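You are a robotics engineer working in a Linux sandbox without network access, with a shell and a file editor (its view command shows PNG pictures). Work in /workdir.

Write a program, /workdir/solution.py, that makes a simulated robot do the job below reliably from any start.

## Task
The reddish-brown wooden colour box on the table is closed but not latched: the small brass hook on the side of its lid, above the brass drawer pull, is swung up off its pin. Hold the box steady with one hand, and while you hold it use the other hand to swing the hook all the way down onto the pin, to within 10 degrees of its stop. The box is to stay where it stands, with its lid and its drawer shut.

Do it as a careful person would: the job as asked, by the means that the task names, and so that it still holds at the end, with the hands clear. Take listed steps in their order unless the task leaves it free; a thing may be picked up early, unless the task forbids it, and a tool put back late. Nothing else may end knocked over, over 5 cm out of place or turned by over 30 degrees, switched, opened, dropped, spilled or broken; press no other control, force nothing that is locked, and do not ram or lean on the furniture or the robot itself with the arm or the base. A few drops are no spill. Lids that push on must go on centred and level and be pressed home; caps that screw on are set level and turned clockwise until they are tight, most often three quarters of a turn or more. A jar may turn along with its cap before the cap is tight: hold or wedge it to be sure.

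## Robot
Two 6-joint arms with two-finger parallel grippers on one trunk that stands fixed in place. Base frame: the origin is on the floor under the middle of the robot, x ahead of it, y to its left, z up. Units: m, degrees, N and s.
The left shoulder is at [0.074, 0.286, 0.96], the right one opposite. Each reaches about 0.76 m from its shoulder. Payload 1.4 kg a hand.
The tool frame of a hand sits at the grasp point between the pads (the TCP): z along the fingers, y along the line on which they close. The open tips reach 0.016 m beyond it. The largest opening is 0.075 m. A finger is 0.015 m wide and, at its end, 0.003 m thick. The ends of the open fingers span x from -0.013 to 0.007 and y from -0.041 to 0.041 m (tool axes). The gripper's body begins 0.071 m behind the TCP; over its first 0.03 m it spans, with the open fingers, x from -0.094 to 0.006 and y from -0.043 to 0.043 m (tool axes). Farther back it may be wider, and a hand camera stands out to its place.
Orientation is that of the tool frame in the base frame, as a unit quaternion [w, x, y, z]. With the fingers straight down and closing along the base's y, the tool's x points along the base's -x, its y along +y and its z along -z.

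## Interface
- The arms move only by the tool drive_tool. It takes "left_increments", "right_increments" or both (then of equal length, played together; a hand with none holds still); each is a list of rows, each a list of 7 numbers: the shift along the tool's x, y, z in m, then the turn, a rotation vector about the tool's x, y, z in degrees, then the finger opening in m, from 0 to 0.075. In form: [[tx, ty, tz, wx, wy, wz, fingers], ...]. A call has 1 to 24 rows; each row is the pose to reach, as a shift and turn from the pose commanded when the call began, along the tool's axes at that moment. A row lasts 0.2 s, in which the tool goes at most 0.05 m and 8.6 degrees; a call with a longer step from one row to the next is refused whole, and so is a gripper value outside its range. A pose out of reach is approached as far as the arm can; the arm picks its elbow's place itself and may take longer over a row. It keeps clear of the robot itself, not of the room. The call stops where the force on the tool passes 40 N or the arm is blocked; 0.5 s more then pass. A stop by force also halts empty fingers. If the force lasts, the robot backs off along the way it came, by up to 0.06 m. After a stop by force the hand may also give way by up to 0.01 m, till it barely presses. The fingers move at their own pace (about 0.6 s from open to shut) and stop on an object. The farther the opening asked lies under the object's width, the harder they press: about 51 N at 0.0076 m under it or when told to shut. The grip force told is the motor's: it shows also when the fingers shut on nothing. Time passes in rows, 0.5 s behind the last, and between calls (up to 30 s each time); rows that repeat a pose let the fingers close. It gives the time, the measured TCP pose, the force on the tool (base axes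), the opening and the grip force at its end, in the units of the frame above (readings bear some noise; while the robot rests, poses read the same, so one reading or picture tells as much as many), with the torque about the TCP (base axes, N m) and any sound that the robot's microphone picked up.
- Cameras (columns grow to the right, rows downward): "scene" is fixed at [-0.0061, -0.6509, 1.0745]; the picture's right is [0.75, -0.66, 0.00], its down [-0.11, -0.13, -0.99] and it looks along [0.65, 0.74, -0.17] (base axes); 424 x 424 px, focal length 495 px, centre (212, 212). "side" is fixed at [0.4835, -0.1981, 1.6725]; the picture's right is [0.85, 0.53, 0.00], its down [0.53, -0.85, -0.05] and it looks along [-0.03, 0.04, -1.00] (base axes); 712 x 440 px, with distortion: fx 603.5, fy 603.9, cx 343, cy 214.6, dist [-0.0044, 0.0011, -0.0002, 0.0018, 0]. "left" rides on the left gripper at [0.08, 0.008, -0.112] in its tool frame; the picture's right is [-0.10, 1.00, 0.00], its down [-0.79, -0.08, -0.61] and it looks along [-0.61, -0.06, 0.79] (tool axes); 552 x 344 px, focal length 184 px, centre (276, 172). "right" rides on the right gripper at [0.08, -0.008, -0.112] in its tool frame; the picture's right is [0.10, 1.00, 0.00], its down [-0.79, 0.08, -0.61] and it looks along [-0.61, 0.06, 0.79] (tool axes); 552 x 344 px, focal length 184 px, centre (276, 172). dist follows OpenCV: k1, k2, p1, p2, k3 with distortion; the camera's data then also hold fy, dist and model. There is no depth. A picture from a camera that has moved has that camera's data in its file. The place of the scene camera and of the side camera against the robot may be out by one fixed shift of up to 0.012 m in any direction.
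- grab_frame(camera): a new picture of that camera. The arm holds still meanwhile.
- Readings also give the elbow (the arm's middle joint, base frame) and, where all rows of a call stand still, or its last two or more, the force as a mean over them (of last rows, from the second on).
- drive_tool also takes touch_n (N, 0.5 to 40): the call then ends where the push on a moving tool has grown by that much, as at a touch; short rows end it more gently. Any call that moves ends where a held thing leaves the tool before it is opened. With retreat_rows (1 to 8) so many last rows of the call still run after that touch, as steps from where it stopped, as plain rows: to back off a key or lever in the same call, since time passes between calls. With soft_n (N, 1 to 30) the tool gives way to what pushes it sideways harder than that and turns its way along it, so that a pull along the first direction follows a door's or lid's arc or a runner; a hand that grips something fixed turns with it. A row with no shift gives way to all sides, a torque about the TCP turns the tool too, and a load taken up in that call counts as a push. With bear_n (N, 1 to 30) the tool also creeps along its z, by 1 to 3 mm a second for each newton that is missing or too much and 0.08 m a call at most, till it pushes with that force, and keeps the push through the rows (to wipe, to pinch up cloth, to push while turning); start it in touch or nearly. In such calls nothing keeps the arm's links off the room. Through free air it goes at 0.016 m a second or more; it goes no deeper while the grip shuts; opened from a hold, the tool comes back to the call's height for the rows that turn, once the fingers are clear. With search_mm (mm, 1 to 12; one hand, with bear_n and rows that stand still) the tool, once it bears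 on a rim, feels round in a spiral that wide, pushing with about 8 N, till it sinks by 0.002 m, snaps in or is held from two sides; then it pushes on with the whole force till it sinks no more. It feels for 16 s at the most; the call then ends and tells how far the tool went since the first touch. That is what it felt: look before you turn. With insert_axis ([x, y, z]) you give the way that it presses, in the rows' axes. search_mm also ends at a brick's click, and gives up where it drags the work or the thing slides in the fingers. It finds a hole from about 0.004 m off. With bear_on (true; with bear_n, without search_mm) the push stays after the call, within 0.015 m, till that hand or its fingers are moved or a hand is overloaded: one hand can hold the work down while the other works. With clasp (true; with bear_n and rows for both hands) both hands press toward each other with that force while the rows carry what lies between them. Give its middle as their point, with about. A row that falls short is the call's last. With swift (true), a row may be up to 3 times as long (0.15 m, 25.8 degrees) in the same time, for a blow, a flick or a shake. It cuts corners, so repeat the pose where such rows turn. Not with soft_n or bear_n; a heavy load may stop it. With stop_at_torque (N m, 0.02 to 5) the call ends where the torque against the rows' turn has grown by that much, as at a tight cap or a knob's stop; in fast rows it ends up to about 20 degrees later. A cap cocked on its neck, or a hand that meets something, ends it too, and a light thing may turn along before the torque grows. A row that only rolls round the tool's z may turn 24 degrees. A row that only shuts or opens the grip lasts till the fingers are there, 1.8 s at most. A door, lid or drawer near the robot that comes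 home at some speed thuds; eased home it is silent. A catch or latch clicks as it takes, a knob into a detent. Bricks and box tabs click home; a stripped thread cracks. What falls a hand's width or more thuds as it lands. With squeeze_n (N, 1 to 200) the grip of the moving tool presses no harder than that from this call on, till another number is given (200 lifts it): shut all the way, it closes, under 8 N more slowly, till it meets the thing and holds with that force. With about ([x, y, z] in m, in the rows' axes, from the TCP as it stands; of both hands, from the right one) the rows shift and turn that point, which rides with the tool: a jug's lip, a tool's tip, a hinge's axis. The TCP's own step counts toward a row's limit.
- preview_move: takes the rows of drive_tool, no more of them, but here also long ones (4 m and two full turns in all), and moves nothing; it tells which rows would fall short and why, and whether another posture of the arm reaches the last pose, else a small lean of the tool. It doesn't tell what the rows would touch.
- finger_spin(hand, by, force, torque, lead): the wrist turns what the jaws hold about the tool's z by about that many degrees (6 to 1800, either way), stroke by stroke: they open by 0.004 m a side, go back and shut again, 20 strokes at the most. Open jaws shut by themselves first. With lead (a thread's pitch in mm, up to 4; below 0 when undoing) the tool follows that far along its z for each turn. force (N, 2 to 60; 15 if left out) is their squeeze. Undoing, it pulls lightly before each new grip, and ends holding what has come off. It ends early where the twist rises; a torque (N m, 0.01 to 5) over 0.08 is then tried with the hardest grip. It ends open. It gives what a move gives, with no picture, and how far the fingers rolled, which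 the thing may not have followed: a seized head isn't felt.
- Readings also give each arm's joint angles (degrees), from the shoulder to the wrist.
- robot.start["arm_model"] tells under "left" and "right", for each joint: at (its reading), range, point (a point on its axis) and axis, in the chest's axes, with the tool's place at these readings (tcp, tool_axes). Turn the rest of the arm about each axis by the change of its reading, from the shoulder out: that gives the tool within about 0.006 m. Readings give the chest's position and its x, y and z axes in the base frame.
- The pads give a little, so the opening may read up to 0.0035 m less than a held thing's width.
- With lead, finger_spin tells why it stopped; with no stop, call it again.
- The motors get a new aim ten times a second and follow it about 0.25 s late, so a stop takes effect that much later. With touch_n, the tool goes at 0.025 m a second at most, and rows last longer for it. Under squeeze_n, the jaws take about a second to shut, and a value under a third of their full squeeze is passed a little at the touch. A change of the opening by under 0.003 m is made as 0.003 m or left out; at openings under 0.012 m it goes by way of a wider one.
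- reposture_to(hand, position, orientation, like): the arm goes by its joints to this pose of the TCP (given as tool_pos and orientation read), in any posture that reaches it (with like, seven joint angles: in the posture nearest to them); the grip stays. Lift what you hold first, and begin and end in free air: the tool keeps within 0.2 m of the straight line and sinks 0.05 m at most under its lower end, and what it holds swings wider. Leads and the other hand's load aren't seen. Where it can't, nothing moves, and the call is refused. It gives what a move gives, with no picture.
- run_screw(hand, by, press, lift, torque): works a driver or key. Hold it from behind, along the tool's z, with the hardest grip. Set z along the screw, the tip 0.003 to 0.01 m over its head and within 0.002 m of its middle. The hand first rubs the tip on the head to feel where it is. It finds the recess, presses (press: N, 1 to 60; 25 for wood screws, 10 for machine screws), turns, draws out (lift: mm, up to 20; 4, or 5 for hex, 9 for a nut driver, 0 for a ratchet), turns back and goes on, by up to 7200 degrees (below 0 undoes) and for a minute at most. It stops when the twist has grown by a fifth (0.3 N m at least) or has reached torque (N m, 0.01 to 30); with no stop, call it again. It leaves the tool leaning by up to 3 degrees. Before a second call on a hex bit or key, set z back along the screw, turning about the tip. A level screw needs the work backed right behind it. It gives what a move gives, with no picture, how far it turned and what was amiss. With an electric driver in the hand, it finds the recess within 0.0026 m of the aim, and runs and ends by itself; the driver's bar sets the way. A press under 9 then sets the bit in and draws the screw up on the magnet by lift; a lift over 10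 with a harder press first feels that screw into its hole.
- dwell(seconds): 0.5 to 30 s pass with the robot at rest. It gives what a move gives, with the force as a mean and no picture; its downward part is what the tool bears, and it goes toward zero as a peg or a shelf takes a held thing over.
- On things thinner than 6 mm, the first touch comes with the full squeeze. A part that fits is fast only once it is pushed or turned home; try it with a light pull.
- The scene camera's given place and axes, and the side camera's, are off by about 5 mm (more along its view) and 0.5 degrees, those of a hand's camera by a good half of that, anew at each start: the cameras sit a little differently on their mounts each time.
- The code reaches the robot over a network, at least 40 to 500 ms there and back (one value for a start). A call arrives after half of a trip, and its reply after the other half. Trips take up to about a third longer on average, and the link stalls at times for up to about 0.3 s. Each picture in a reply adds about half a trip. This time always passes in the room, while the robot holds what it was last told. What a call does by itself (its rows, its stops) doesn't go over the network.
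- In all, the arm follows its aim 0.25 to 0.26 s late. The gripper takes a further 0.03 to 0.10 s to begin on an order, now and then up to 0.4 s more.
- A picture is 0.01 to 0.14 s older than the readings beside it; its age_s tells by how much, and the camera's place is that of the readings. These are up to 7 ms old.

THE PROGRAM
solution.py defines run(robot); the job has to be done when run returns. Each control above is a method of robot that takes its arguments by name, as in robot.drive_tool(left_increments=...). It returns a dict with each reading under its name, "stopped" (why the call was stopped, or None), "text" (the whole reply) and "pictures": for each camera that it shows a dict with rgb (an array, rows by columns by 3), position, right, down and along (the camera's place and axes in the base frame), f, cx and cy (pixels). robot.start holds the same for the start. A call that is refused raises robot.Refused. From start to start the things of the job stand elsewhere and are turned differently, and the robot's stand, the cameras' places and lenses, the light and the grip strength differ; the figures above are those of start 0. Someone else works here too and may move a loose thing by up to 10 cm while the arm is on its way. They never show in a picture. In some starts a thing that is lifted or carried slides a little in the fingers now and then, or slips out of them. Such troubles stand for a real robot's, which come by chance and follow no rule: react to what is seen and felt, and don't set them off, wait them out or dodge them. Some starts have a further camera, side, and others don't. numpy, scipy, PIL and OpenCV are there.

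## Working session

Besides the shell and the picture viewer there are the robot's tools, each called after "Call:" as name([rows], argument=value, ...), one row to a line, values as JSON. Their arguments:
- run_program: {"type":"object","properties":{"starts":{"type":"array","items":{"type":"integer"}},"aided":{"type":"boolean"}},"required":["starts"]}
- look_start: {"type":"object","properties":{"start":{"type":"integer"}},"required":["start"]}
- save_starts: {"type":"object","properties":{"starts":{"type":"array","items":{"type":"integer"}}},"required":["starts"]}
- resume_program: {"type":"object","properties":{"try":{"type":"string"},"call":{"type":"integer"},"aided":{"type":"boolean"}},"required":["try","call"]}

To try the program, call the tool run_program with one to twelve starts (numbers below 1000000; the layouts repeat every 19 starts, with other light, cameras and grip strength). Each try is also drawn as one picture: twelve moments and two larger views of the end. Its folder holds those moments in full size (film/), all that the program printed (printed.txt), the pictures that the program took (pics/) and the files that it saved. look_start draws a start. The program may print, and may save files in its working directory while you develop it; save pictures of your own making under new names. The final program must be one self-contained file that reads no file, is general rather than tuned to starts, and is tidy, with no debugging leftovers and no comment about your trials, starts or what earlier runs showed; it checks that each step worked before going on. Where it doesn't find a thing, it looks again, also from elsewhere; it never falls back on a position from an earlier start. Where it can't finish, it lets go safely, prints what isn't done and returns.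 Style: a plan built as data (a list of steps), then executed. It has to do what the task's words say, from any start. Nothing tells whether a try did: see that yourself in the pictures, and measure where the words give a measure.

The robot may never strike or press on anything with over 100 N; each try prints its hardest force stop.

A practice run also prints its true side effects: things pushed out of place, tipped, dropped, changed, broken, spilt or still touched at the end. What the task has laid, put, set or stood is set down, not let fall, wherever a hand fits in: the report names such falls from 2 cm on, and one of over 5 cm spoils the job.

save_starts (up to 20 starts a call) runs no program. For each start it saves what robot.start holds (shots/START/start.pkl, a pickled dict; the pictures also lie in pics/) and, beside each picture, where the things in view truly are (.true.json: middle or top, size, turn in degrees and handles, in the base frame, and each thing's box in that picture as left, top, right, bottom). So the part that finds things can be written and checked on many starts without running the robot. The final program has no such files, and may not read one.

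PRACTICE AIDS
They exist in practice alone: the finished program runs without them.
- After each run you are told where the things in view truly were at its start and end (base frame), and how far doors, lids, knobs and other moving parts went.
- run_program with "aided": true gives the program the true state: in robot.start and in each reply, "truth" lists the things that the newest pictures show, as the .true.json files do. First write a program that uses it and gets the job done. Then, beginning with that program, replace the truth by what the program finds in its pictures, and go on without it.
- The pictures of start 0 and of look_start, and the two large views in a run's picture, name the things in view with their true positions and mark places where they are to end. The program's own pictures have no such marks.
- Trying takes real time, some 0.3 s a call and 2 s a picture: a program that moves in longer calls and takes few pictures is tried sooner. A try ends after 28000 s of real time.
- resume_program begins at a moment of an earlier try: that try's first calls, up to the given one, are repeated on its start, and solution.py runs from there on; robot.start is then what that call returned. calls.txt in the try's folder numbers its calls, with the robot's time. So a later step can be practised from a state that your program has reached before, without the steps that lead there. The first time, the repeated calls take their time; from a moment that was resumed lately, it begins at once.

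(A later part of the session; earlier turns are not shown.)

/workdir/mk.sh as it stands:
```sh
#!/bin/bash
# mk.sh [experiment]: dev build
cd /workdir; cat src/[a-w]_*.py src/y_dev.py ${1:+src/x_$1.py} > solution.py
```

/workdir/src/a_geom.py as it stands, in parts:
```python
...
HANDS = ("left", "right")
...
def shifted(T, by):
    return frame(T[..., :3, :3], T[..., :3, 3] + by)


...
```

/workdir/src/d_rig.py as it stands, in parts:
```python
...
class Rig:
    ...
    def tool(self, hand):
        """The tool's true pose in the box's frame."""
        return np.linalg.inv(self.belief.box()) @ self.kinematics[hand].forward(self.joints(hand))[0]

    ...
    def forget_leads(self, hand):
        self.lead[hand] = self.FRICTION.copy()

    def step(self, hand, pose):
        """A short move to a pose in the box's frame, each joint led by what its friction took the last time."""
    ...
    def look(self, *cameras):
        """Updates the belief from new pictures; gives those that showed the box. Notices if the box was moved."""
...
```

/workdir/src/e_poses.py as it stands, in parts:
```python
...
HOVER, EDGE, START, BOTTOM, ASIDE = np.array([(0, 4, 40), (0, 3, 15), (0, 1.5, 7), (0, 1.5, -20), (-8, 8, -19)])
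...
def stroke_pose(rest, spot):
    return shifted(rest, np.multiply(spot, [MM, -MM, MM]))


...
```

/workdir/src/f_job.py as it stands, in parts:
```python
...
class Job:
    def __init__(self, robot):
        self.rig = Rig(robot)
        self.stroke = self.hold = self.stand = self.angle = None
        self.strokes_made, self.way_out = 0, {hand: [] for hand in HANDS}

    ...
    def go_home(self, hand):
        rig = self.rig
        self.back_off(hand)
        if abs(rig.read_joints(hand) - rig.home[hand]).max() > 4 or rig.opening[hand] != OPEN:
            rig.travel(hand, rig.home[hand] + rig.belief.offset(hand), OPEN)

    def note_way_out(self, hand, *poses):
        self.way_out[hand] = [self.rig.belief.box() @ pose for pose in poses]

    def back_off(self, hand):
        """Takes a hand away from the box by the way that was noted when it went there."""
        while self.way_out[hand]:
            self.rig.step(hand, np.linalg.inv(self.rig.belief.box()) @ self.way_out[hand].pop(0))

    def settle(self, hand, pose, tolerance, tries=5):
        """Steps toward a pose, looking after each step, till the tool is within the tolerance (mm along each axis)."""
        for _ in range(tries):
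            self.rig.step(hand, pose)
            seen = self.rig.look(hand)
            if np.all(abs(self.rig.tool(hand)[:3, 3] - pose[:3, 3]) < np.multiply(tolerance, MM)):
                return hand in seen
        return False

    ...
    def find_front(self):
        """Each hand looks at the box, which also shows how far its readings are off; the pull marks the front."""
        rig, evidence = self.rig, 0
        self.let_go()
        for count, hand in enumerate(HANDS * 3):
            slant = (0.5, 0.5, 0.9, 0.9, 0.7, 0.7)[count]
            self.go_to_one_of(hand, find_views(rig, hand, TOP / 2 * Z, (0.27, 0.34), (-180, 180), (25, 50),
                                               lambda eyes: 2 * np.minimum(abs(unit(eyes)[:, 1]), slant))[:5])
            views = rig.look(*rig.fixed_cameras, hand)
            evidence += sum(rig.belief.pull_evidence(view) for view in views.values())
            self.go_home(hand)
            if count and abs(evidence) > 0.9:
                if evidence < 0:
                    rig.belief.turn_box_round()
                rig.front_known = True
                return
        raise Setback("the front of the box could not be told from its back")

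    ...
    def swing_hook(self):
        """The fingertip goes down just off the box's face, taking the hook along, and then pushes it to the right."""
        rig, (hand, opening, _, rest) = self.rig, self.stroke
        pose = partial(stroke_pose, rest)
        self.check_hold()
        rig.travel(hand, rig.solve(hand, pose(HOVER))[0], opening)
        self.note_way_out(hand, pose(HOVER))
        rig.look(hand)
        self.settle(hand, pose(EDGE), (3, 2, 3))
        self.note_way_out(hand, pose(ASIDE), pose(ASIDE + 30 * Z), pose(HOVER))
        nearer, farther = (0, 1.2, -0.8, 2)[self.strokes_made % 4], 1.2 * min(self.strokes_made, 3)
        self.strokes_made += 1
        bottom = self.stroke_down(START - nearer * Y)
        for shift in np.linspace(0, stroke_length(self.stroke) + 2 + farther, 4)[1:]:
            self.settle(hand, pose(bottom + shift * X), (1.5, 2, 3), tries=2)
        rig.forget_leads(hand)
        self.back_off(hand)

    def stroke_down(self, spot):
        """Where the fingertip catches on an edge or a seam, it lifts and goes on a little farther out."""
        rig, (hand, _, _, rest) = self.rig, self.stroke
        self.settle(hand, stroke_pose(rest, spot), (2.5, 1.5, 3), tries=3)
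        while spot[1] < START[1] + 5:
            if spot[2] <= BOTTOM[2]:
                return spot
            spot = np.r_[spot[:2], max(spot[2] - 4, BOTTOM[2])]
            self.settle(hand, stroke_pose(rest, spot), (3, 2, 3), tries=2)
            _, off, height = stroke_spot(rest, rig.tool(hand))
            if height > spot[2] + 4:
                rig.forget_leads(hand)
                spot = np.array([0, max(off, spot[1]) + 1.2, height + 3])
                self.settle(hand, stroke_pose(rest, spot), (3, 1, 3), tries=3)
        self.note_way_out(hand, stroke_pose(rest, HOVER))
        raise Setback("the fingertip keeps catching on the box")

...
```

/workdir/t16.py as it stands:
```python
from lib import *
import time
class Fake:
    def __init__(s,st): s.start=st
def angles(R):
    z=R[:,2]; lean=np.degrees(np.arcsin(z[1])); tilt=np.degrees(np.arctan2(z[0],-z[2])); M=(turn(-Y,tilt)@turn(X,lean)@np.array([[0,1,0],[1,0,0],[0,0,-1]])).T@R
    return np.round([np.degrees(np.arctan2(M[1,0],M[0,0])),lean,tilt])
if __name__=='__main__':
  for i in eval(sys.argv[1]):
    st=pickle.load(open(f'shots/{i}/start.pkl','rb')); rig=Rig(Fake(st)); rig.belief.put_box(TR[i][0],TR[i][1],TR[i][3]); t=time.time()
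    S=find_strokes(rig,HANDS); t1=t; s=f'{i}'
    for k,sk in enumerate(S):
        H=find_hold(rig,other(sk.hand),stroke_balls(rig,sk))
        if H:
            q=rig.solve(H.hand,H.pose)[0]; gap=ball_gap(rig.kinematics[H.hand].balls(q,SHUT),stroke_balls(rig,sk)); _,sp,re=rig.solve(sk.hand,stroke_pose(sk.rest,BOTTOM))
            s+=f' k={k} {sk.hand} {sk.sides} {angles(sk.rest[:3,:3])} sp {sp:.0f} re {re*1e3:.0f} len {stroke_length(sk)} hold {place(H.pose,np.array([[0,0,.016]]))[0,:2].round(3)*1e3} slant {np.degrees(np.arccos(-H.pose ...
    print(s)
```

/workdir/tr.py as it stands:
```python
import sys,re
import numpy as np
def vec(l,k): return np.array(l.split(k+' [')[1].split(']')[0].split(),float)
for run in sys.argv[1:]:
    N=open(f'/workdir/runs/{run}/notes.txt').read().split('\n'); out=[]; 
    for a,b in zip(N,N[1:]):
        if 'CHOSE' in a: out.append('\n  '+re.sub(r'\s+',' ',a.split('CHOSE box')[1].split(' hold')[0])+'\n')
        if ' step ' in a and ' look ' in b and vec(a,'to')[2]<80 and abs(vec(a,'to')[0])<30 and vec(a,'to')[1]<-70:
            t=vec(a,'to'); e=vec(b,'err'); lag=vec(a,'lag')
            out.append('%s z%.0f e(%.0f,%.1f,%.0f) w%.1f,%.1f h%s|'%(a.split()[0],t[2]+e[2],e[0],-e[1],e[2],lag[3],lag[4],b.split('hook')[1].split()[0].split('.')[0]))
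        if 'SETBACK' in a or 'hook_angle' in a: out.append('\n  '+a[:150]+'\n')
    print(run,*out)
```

```bash
cd /workdir; python3 - <<'E'
s=open('src/f_job.py').read()
old=s[s.index('    def note_way_out('):s.index('    def settle(')]
new='''    def back_off(self, hand):
        """Takes a hand that is at the box aside and up, as was noted when it went there."""
        rig = self.rig
        if hand in self.way_out:
            aside, height = self.way_out.pop(hand)
            pose = shifted(rig.tool(hand), aside)
            rig.forget_leads(hand)
            for rise in [0, 0] * bool(aside.any()) + [height - pose[2, 3]]:
                rig.step(hand, shifted(pose, rise * Z))

'''
s=s.replace(old,new)
s=s.replace("self.strokes_made, self.way_out = 0, {hand: [] for hand in HANDS}","self.strokes_made, self.way_out = 0, {}")
s=s.replace("        rig.look(*rig.fixed_cameras, hand)\n        self.note_way_out(hand, above)\n","        rig.look(*rig.fixed_cameras, hand)\n        self.way_out[hand] = np.zeros(3), above[2, 3]\n")
s=s.replace("        self.note_way_out(hand, pose(HOVER))\n        rig.look(hand)\n","        rig.look(hand)\n        self.way_out[hand] = (pose(ASIDE) - pose(BOTTOM))[:3, 3], pose(HOVER)[2, 3]\n")
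s=s.replace("        self.note_way_out(hand, pose(ASIDE), pose(ASIDE + 30 * Z), pose(HOVER))\n","")
s=s.replace("        self.note_way_out(hand, stroke_pose(rest, HOVER))\n","")
s=s.replace("        rig.forget_leads(hand)\n        self.back_off(hand)\n","        self.back_off(hand)\n")
open('src/f_job.py','w').write(s)
E
python3 t16.py "[1,3,5,7,8,11,14]"; ./mk.sh
```

```text
1 k=1 right (-1, 1) [-76.  32.  17.] sp 49 re 50 len 4.5 hold [-58.  38.] slant 49 gap 42 [  25.   66.   53.   13.   77. -112.] 1.2s
3 k=0 right (-1, 1) [-41.  16.  63.] sp 44 re 25 len 4.75 hold [-46.  32.] slant 27 gap 95 [18. 57. 54. 43. 83. 63.] 0.7s
5 k=3 left (-1, 1) [115.  37.  27.] sp 21 re 44 len 4.0 hold [66. -6.] slant 49 gap 42 [ 16.  62.  51.  18.  89. -24.] 1.1s
7 k=0 right (-1,) [-55.   4.  67.] sp 42 re 17 len 4.5 hold [-17.  49.] slant 31 gap 47 [26. 60. 52. 38. 82. 89.] 1.2s
8 k=4 left (-1, 1) [125.  39.  24.] sp 21 re 45 len 4.25 hold [ 45. -30.] slant 37 gap 31 [ 11.  56.  55.  33.  80. -10.] 1.2s
11 k=0 right (-1,) [-56.   4.  67.] sp 24 re 22 len 4.5 hold [71. 23.] slant 22 gap 63 [27. 53. 60. 45. 83. 71.] 1.7s
14 k=0 left (-1, 1) [ 94.  21. -28.] sp 56 re 53 len 6.5 hold [75. 28.] slant 14 gap 87 [ 32.  56.  55.  57.  84. 101.] 0.7s
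```

Call:
run_program(starts=[1,18,5,9,7,3], aided=true)

```text
start 1: the program ran to its end; ended at 187 s after 152 calls; force stops 0; side effects: none; picture: runs/012_start1/film.png
truly, at the start (base frame, m): mahogany colour box middle [0.713, -0.068, 0.789], turned -47.0 degrees; brass drawer pull middle [0.655, -0.122, 0.779], turned to 0.1 degrees (shut 0.0, open 85.0)
truly, at the end (base frame, m): mahogany colour box middle [0.713, -0.067, 0.789], turned -47.0 degrees; brass drawer pull middle [0.655, -0.121, 0.779], turned to 1.4 degrees (shut 0.0, open 85.0)
truly, parts that move: brass drawer pull turns from 0 (shut) to 85 (open) degrees: 0.1 at the start, 0.1 to 1.4 on the way, 1.4 at the end; colour box lid turns from 0 (shut) to 100 (open) degrees: -0 at the start, -0 to -0 on the way, -0 at the end; colour box drawer slides from 0 (shut) to 110 (open) mm: 0 at the start, 0 to 0 on the way, 0 at the end; right ribbon tab turns from 0 (shut) to 50 (open) degrees: -1 at the start, -1 to -1 on the way, -1 at the end; supply drawer slides from 0 (shut) to 320 (open) mm: 0 at the start, 0 to 0 on the way, 0 at the end; brass hook turns from 0 (shut) to 80 (open) degrees: 80 at the start, -0 to 80 on the way, -0 at the end; pen drawer slides from 0 (shut) to 320 (open) mm: 0 at the start, 0 to 0 on the way, 0 at the end
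check the hook: the hook stands 32 degrees from its stop
Done: the hook is seen 0 degrees from its stop.

start 18: the program ran to its end; ended at 119 s after 85 calls; force stops 0; side effects: none; picture: runs/012_start18/film.png
truly, at the start (base frame, m): mahogany colour box middle [0.63, -0.1, 0.789], turned -113.0 degrees; brass hook middle [0.562, -0.067, 0.825], turned to 80.0 degrees (shut 0.0, open 80.0); brass drawer pull middle [0.557, -0.069, 0.779], turned to 0.1 degrees (shut 0.0, open 85.0); colour box lid middle [0.632, -0.101, 0.832], turned to -0.0 degrees (shut 0.0, open 100.0); colour box drawer middle [0.615, -0.094, 0.771], slid to 0.0 (shut 0.0, open 0.11)
truly, at the end (base frame, m): mahogany colour box middle [0.63, -0.1, 0.789], turned -113.0 degrees; brass hook middle [0.557, -0.079, 0.812], turned to -0.0 degrees (shut 0.0, open 80.0); brass drawer pull middle [0.557, -0.069, 0.779], turned to 0.8 degrees (shut 0.0, open 85.0); colour box lid middle [0.632, -0.101, 0.832], turned to -0.0 degrees (shut 0.0, open 100.0); colour box drawer middle [0.615, -0.094, 0.771], slid to 0.0 (shut 0.0, open 0.11)
truly, parts that move: brass hook turns from 0 (shut) to 80 (open) degrees: 80 at the start, -0 to 80 on the way, -0 at the end; brass drawer pull turns from 0 (shut) to 85 (open) degrees: 0.1 at the start, 0.1 to 0.8 on the way, 0.8 at the end; colour box lid turns from 0 (shut) to 100 (open) degrees: -0 at the start, -0 to -0 on the way, -0 at the end; colour box drawer slides from 0 (shut) to 110 (open) mm: 0 at the start, 0 to 0 on the way, 0 at the end; supply drawer slides from 0 (shut) to 320 (open) mm: 0 at the start, 0 to 0 on the way, 0 at the end; left ribbon tab turns from 0 (shut) to 50 (open) degrees: -0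 at the start, -0 to -0 on the way, -0 at the end
Done: the hook is seen 0 degrees from its stop.

start 5: the program ran to its end; ended at 143 s after 99 calls; force stops 0; side effects: none; picture: runs/012_start5/film.png
truly, at the start (base frame, m): mahogany colour box middle [0.716, -0.059, 0.789], turned -95.0 degrees; brass hook middle [0.641, -0.047, 0.825], turned to 80.0 degrees (shut 0.0, open 80.0); brass drawer pull middle [0.637, -0.051, 0.779], turned to 0.1 degrees (shut 0.0, open 85.0)
truly, at the end (base frame, m): mahogany colour box middle [0.716, -0.059, 0.789], turned -95.0 degrees; brass hook middle [0.64, -0.06, 0.812], turned to -0.0 degrees (shut 0.0, open 80.0); brass drawer pull middle [0.637, -0.051, 0.779], turned to 0.9 degrees (shut 0.0, open 85.0)
truly, parts that move: brass hook turns from 0 (shut) to 80 (open) degrees: 80 at the start, -0 to 80 on the way, -0 at the end; brass drawer pull turns from 0 (shut) to 85 (open) degrees: 0.1 at the start, 0.1 to 0.9 on the way, 0.9 at the end; colour box lid turns from 0 (shut) to 100 (open) degrees: -0 at the start, -0 to -0 on the way, -0 at the end; colour box drawer slides from 0 (shut) to 110 (open) mm: 0 at the start, 0 to 0 on the way, 0 at the end; left ribbon tab turns from 0 (shut) to 50 (open) degrees: -0 at the start, -0 to -0 on the way, -0 at the end; right ribbon tab turns from 0 (shut) to 50 (open) degrees: -1 at the start, -1 to -1 on the way, -1 at the end; supply drawer slides from 0 (shut) to 320 (open) mm: 0 at the start, 0 to 0 on the way, 0 at the end
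choose poses: the hook is out of reach
choose poses: the hook is out of reach
Done: the hook is seen 0 degrees from its stop.

start 9: the program ran to its end; ended at 114 s after 79 calls; force stops 0; side effects: none; picture: runs/012_start9/film.png
truly, at the start (base frame, m): mahogany colour box middle [0.629, -0.081, 0.789], turned -100.0 degrees; brass hook middle [0.555, -0.063, 0.825], turned to 80.0 degrees (shut 0.0, open 80.0); brass drawer pull middle [0.551, -0.067, 0.779], turned to 0.1 degrees (shut 0.0, open 85.0); colour box lid middle [0.631, -0.081, 0.832], turned to -0.0 degrees (shut 0.0, open 100.0); colour box drawer middle [0.613, -0.078, 0.771], slid to 0.0 (shut 0.0, open 0.11)
truly, at the end (base frame, m): mahogany colour box middle [0.629, -0.081, 0.789], turned -100.0 degrees; brass hook middle [0.553, -0.075, 0.812], turned to -0.0 degrees (shut 0.0, open 80.0); brass drawer pull middle [0.551, -0.067, 0.779], turned to 0.8 degrees (shut 0.0, open 85.0); colour box lid middle [0.631, -0.081, 0.832], turned to -0.0 degrees (shut 0.0, open 100.0); colour box drawer middle [0.613, -0.078, 0.771], slid to 0.0 (shut 0.0, open 0.11)
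truly, parts that move: brass hook turns from 0 (shut) to 80 (open) degrees: 80 at the start, -0 to 80 on the way, -0 at the end; brass drawer pull turns from 0 (shut) to 85 (open) degrees: 0.1 at the start, 0.1 to 0.8 on the way, 0.8 at the end; colour box lid turns from 0 (shut) to 100 (open) degrees: -0 at the start, -0 to -0 on the way, -0 at the end; colour box drawer slides from 0 (shut) to 110 (open) mm: 0 at the start, 0 to 0 on the way, 0 at the end; supply drawer slides from 0 (shut) to 320 (open) mm: 0 at the start, 0 to 0 on the way, 0 at the end; right ribbon tab turns from 0 (shut) to 50 (open) degrees: -1 at the start, -1 to -1 on the way, -1 at the end
Done: the hook is seen 0 degrees from its stop.

start 7: the program ran to its end; ended at 245 s after 155 calls; force stops 0; side effects: none; picture: runs/012_start7/film.png
truly, at the start (base frame, m): mahogany colour box middle [0.646, -0.045, 0.789], turned 56.0 degrees; brass hook middle [0.705, -0.092, 0.825], turned to 80.0 degrees (shut 0.0, open 80.0); colour box lid middle [0.644, -0.044, 0.832], turned to -0.0 degrees (shut 0.0, open 100.0); colour box drawer middle [0.659, -0.054, 0.771], slid to 0.0 (shut 0.0, open 0.11)
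truly, at the end (base frame, m): mahogany colour box middle [0.646, -0.045, 0.789], turned 56.0 degrees; brass hook middle [0.712, -0.082, 0.812], turned to 1.8 degrees (shut 0.0, open 80.0); colour box lid middle [0.644, -0.044, 0.832], turned to -0.0 degrees (shut 0.0, open 100.0); colour box drawer middle [0.659, -0.054, 0.771], slid to 0.0 (shut 0.0, open 0.11)
truly, parts that move: brass hook turns from 0 (shut) to 80 (open) degrees: 80 at the start, -0 to 80 on the way, 1.8 at the end; colour box lid turns from 0 (shut) to 100 (open) degrees: -0 at the start, -0 to -0 on the way, -0 at the end; colour box drawer slides from 0 (shut) to 110 (open) mm: 0 at the start, 0 to 0 on the way, 0 at the end; brass drawer pull turns from 0 (shut) to 85 (open) degrees: 0.1 at the start, 0.1 to 2 on the way, 2 at the end; left ribbon tab turns from 0 (shut) to 50 (open) degrees: -0 at the start, -0 to -0 on the way, -0 at the end
check the hook: the hook stands 29 degrees from its stop
Done: the hook is seen 3 degrees from its stop.

start 3: the program ran to its end; ended at 228 s after 151 calls; force stops 0; side effects: none; picture: runs/012_start3/film.png
truly, at the start (base frame, m): mahogany colour box middle [0.653, 0.054, 0.789], turned 30.0 degrees; brass hook middle [0.686, -0.014, 0.825], turned to 80.0 degrees (shut 0.0, open 80.0)
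truly, at the end (base frame, m): mahogany colour box middle [0.653, 0.054, 0.789], turned 30.0 degrees; brass hook middle [0.697, -0.007, 0.812], turned to -0.0 degrees (shut 0.0, open 80.0)
truly, parts that move: brass hook turns from 0 (shut) to 80 (open) degrees: 80 at the start, -0 to 80 on the way, -0 at the end; colour box lid turns from 0 (shut) to 100 (open) degrees: -0 at the start, -0 to -0 on the way, -0 at the end; colour box drawer slides from 0 (shut) to 110 (open) mm: 0 at the start, 0 to 0 on the way, 0 at the end; brass drawer pull turns from 0 (shut) to 85 (open) degrees: 0.1 at the start, 0.1 to 1.9 on the way, 1.9 at the end; pen drawer slides from 0 (shut) to 320 (open) mm: 0 at the start, 0 to 0 on the way, 0 at the end; right ribbon tab turns from 0 (shut) to 50 (open) degrees: -1 at the start, -1 to -1 on the way, -1 at the end; supply drawer slides from 0 (shut) to 320 (open) mm: 0 at the start, 0 to 0 on the way, 0 at the end
check the hook: the hook stands 9 degrees from its stop
Done: the hook is seen 2 degrees from its stop.
```

```bash
cd /workdir; python3 tr.py 012_start7 012_start3 012_start5 | cut -c1-900; sed -i "s/abs(vec(a,'to')\[0\])<30 and vec(a,'to')\[1\]<-70/vec(a,'to')[1]<-70/" tr.py;  python3 tr.py 012_start1 | cut -c1-1000
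```

```text
012_start7 
   [645.7 -49.4 762.3 55.4] right (-1,) [-55. 4. 67.]
 
  [41]   hook_angle 79 0.22
 
  [93]   hook_angle 29 0.19
 
  [93] SETBACK the hook stands 29 degrees from its stop None
 
  [147]   hook_angle 3 0.27

012_start3 
   [658.9 57.4 758.1 29.9] right (-1, 1) [-10. 14. 63.]
 
  [43]   hook_angle 82 0.24
 [52] z75 e(-1,-0.8,2) w0.2,0.4 h79| [54] z65 e(-1,-1.2,-4) w-0.8,0.4 h76| [56] z65 e(-1,-0.8,-4) w-0.2,0.2 h71| [58] z68 e(2,0.4,3) w0.5,0.0 h71| [60] z60 e(-0,-0.6,-1) w-0.4,-0.3 h55| [62] z58 e(-1,-0.1,1) w0.2,-0.3 h48| [64] z53 e(-2,-0.2,-0) w0.4,-0.5 h31| [66] z49 e(-1,-0.7,0) w-0.1,-0.4 h17| [68] z42 e(-2,-0.6,-4) w-0.2,-0.5 h10| [70] z44 e(0,-0.4,-2) w-0.9,-0.1 h7| [72] z39 e(-4,0.4,-8) w1.2,0.1 h7| [74] z29 e(-6,-1.0,-17) w0.4,-0.2 h7| [76] z33 e(-5,0.1,-13) w-1.1,0.2 h6| [86] z49 e(-2,-2.2,2) w-1.6,0.4 h6| 
  [93]   hook_angle 9 0.27
 
  [93] SETBACK the hook stands 9 degrees from its stop None
 [102] z78 e(2,1.9,5) w0.3,0.3 h5| [104] z72 e(-0,-0.6,-1) w0.9,-0.5 h5| [106] z70 e(0,-0.2,1) w0.3,-0.5 h5| [108] z64 e(-1,-0.7,-1) w-0.0,-0.4 h5| [110] z63 e(-0,-0.7,2) w0.3,-0.4 h5| [112] z55 e(-1,-0.6,-2) w0.1,-0.4 h5| [114] z51 e(-2,-0.5,-2) w-0.5,-0.5 h5| [116] z50 e(-0,-0.6,0) w0.2,-0.4 h5| [118] z40 e(-2,-0.5,-6) w-0.8,-0.2 h5| [120] z41 e(-2,-0.2,-5) w-0.9,0.3 h5| [122] z46 e(-1,1.2,-0) w-1.4,0.1 h5| [132] z44 e(-4,0.7,-2) w1.5,-0.7 h2| 
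  [143]   hook_angle 2 0.25

012_start5 
  [16] SETBACK the hook is out of reach None
 
  [16] SETBACK the hook is out of reach None
 
   [730.8 -65.5 762.5 264.8] left (-1, 1) [110. 47. 14.]
 
  [54]   hook_angle 82 0.16
 [60] z72 e(0,1.1,-1) w-0.8,-0.0 h79| [62] z69 e(0,0.8,-0) w-0.4,-0.0 h79| [64] z65 e(1,0.4,-0) w-0.5,-0.0 h72| [66] z62 e(2,0.9,2) w-0.2,0.1 h58| [68] z55 e(0,0.6,-2) w-0.7,0.3 h35| [70] z54 e(1,0.9,1) w-1.0,-0.3 h31| [72] z52 e(1,0.9,3) w-1.0,-0.2 h23| [74] z50 e(4,0.7,4) w-0.3,1.2 h11| [76] z49 e(4,0.8,3) w1.0,1.3 h10| [78] z49 e(3,0.8,3) w1.2,1.9 h9| [80] z49 e(3,0.7,3) w0.6,1.9 h7| [82] z49 e(2,0.9,3) w0.8,1.3 h4| [84] z48 e(3,0.6,2) w0.2,0.2 h-0| [86] z48 e(1,0.8,2) w-0.8,1.6 h-0| 
  [92]   hook_angle 0 0.24

012_start1 
   [712.9 -73.4 757. -46.9] right (1,) [-153. 45. 18.]
 
  [43]   hook_angle 79 0.15
 [49] z68 e(-1,2.1,-4) w-0.3,0.4 h79| [51] z74 e(1,-1.8,1) w-0.4,0.2 h79| [53] z74 e(1,-1.4,1) w0.1,0.3 h79| [55] z73 e(2,-2.5,5) w0.3,0.3 h79| [57] z73 e(2,-2.7,5) w0.4,0.5 h79| [59] z69 e(-2,2.6,-7) w0.3,0.4 h79| [61] z78 e(2,-0.9,2) w-0.6,0.1 h79| [63] z75 e(1,-1.4,3) w0.1,-0.4 h79| [65] z72 e(-0,0.3,-0) w0.5,-0.4 h79| [67] z68 e(-0,-0.3,-0) w-0.5,-0.2 h79| [69] z65 e(1,-0.1,1) w-0.9,-0.0 h79| [71] z60 e(0,-1.0,0) w-0.8,-0.4 h77| [73] z56 e(-0,0.1,0) w-0.4,-0.5 h63| [75] z53 e(-0,-0.7,1) w-0.5,-0.5 h45| [77] z48 e(-1,0.4,-0) w0.4,-0.2 h38| [79] z43 e(-1,2.1,-2) w0.3,0.0 h38| [81] z43 e(-2,1.5,-2) w-0.2,-0.8 h36| [83] z43 e(-1,1.0,-3) w-0.8,-0.5 h32| [85] z45 e(-1,-0.1,-0) w-0.9,-0.5 h33| [87] z46 e(-0,-0.8,1) w-0.2,-0.3 h33| 
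  [93]   hook_angle 32 0.27
 
  [93] SETBACK the hook stands 32 degrees from its stop None
 [99] z72 e(1,0.1,0) w-0.2,0.4 h33| [101] z71 e(1,-0.2,3) w-0.6,0.5 h33| [103] z71 e(1,-0.1,6) w-0.9,1.0 h33| [105] z71 e(1,-0.1,6) w-1.0,1.0 h33| [107] z71 e(-1,-0.4,-3) w0.2,0.4 h33| [109] z71 e(0,-1.0,1) w-0.1,0.1 h33| [111] z70 e(0,-0.8,5) w0.0,-0.3 h33| [113] z64 e(0,0.9,-1) w0.0,0.2 h33| [115] z60 e(-1,0.6,-2) w0.4,-0.2 h33| [117] z56 e(-2,1.5,-2) w0.2,-0.2 h33| [119] z53 e(-1,-0.4,-0) w-0.3,-0.3 h33| [121] z52 e(0,-0.9,2) w-0.0,-0.3 h29| [123] z49 e(3,-0.0,3) w0.3,-0.3 h21| [125] z49 e(3,-0.6,3) w-0.2,-0.4 h19| [127] z48 e(3,-0.4,3) w-0.1,-0.4 h18| [129] z47 e(4,-0.1,2) w0.6,-0.4 h14| [131] z47 e(1,0.1,2) w0.2,-0.8 h14| [133] z45 e(0,0.6,-0) w0.5,-0.8 h3| [135] z44 e(-2,0.1,-1) w0.8,-0.4 h-0| [137] z45 e(-2,0.2,-1) w0.2,0.4 h-0| 
  [143]   hook_angle -2 0.26
```

```bash
cd /workdir; cat t14.py | head -70; awk -F'[][]' '$2>=68 && $2<=88' runs/012_start3/notes.txt | cut -c1-170
```

```text
from t12 import *
def cand(op,side,g):
    R=orient(*g); f=[finger_points(s,op,DEPTHS) for s in ((side,-side) if side else (1,-1))]
    tips=f[0][:4] if side else np.vstack([f[0][:4],f[1][:4]]); tip=tips.mean(0); depth=((tips-tip)@R.T)[:,1].max()
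    return (op,side,g,frame(R,PIVOT-(depth+0.0015)*Y-R@tip),tip)
ims=[]
for op,side,g in [(SHUT,0,(90,40,20)),(SHUT,0,(90,30,0)),(SHUT,0,(90,40,40)),(SHUT,0,(90,40,-30)),(SHUT,0,(-90,40,20)),(SHUT,0,(-90,40,-30)),(SHUT,0,(0,25,20)),(SHUT,0,(45,30,30)),(SHUT,0,(-45,30,30)),(SHUT,0,(-5,10,58)),(OPEN,-1,(-52,3,66)),(OPEN,-1,(-5,10,65))]:
    c=cand(op,side,g); row=[]
    for w in (-0.0014,0,0.0015,0.003):
        tab=table(c,w*1e3); M=np.array([[run(tab,u,v) for u in US[:-6]] for v in VS[::-1][10:]])
        im=np.where((M<=4)[...,None],[80,200,80],np.where((M<=10)[...,None],[80,220,220],np.where((M>90)[...,None],[0,0,160],[60,60,60]))).astype(np.uint8)
        im=cv2.resize(im,None,fx=5,fy=5,interpolation=0)
        for u in (-20,-10,0):
            for v in (0,-10,-20,-30): cv2.circle(im,(int((u-US[0]+.5)*5),int((VS[-11]-v+.5)*5)),2,(255,255,255),-1)
        row.append(np.pad(im,((16,2),(2,2),(0,0))))
    im=np.hstack(row); cv2.putText(im,str((side,g)),(0,12),0,.5,(255,255,255)); ims.append(np.pad(im,((0,0),(0,14),(0,0))))
mont(ims,3)
[68] step right to [ -0.9 -83.7  46.1] err [-0.7  0.8 -3.6] dq [ 0.   1.3 -1.3  0.2  0.1  0. ] lag [-0.2  0.8 -0.3 -0.2 -0.5  0. ] F [5.9, 1.8, -0.1]
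[69]   look right 40/60 err [-1.5  0.6 -3.8] hook 10.1 0.4s
[70] step right to [ -0.9 -83.7  46.1] err [ 0.8 -0.1 -2.7] dq [-0.1  1.2 -2.3  0.7 -0.4 -0. ] lag [-0.1 -0.4  1.3 -0.9 -0.1  0.1] F [1.5, 0.3, 0.0]
[71]   look right 42/63 err [ 0.1  0.4 -2.5] hook 7.0 0.4s
[72] step right to [  1.4 -83.7  46.1] err [-2.8  2.  -7.5] dq [ 0.2  0.1  0.4  0.1  0.6 -0. ] lag [ 0.1  1.5 -2.2  1.2  0.1  0.1] F [-5.5, -1.7, 1.9]
[73]   look right 40/61 err [-3.7 -0.4 -7.5] hook 7.0 0.4s
[74] step right to [  1.4 -83.7  46.1] err [ -4.9   2.  -15.5] dq [ 0.1  1.8 -2.5  1.9 -0.4  0. ] lag [ 0.1  0.4 -1.   0.4 -0.2  0. ] F [4.5, 1.2, -1.5]
[75]   look right 48/65 err [ -6.1   1.  -16.9] hook 7.0 0.4s
[76] step right to [  3.6 -83.7  46.1] err [ -3.4  -0.9 -15.4] dq [ 0.   2.9 -6.2  2.8  0.2 -0. ] lag [ 0.3 -1.3  1.3 -1.1  0.2  0.1] F [5.5, 0.4, -0.8]
[77]   look right 41/62 err [ -5.   -0.1 -13.4] hook 6.6 0.5s
[78] step right to [  3.6 -83.7  46.1] err [ 3.9 -1.5 13.6] dq [ 0.2 -0.5 -3.1  0.6  0.2  0. ] lag [ 0.2 -1.3  2.4 -1.   0.4  0. ] F [6.1, 0.6, -0.2]
[81]    try [68.  6. 35.] side 23/27 scene 62/71 right 0/62
[81]    try [67.  5. 90.] side 0/32 scene 0/68 right 0/58
[81]    try [68.  6. 40.] side 23/27 scene 62/71 right 0/62
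[81]    try [ 67.  10. 170.] side 0/31 scene 0/64 right 0/50
[81]    try [ 29.  17. 165.] side 0/13 scene 0/0 right 0/0
[81]    try [ 31.  13. 255.] side 0/17 scene 0/17 right 0/0
[81]   look side 0/17 scene 0/17 right 0/0 err [ 5.5 -1.5 13.3] hook 6.6 6.5s
[82] step right to [  5.9 -83.7  46.1] err [ 5.6 -2.6 27.3] dq [ 0.1 -4.   6.2 -4.2  0.7  0.6] lag [ 0.3  1.7 -1.7  1.5  0.3  0.2] F [-4.8, -2.6, 0.7]
[85]    try [67.  6. 40.] side 24/28 scene 62/72 right 0/67
[85]    try [ 69.   9. 145.] side 0/28 scene 0/67 right 0/57
[85]    try [68.  6. 35.] side 24/28 scene 62/72 right 0/67
[85]    try [67.  6. 90.] side 0/33 scene 0/72 right 0/46
[85]    try [63. -3. 60.] side 0/30 scene 0/47 right 0/33
[85]    try [ 62.   0. 130.] side 0/0 scene 0/44 right 0/25
[85]   look side 0/0 scene 0/44 right 0/25 err [ 6.2 -2.8 27.3] hook 6.6 7.2s
[86] step right to [  5.9 -83.7  46.1] err [ 1.9 -0.   4.3] dq [ 0.1  2.7 -2.3  2.3  0.2 -0. ] lag [ 0.2 -0.5  2.2 -1.6  0.4  0.2] F [5.4, 1.1, -0.9]
[87]   look right 37/63 err [-2.   2.2  2.5] hook 6.5 0.4s
[88] step right to [ -4.1 -88.1  49.6] err [-1.3 -1.   2.1] dq [-1.  -5.2 10.2 -4.9 -0.7 -0.4] lag [-0.1  0.1 -1.5  0.6 -0.4 -0.5] F [-10.8, -1.4, 1.1]
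```

```bash
cd /workdir; ls; wc -l src/*; cat mk.sh
```

```text
__pycache__
ba0.py
contact.pkl
dbg
ex.py
feas.py
feas2.py
grid.py
kin.py
lib.py
m2.py
mk.sh
montage.py
pics
plot.py
runs
shots
sm.py
solution.py
src
start0
t1.py
t10.py
t11.py
t12.py
t13.py
t14.py
t15.py
t16.py
t17.py
t18.py
t19.py
t2.py
t20.py
t21.py
t22.py
t3.py
t4.py
t5.py
t6.py
t7.py
t8.py
t9.py
tr.py
truth.pkl
up.py
z.py
  190 src/a_geom.py
  185 src/b_view.py
  171 src/c_belief.py
  234 src/d_rig.py
  137 src/e_poses.py
  180 src/f_job.py
   41 src/g_plan.py
   49 src/x_base.py
   79 src/x_collect.py
   21 src/x_id.py
   19 src/x_press.py
    9 src/x_seq.py
   67 src/y_dev.py
 1382 total
#!/bin/bash
# mk.sh [experiment]: dev build
cd /workdir; cat src/[a-w]_*.py src/y_dev.py ${1:+src/x_$1.py} > solution.py
```

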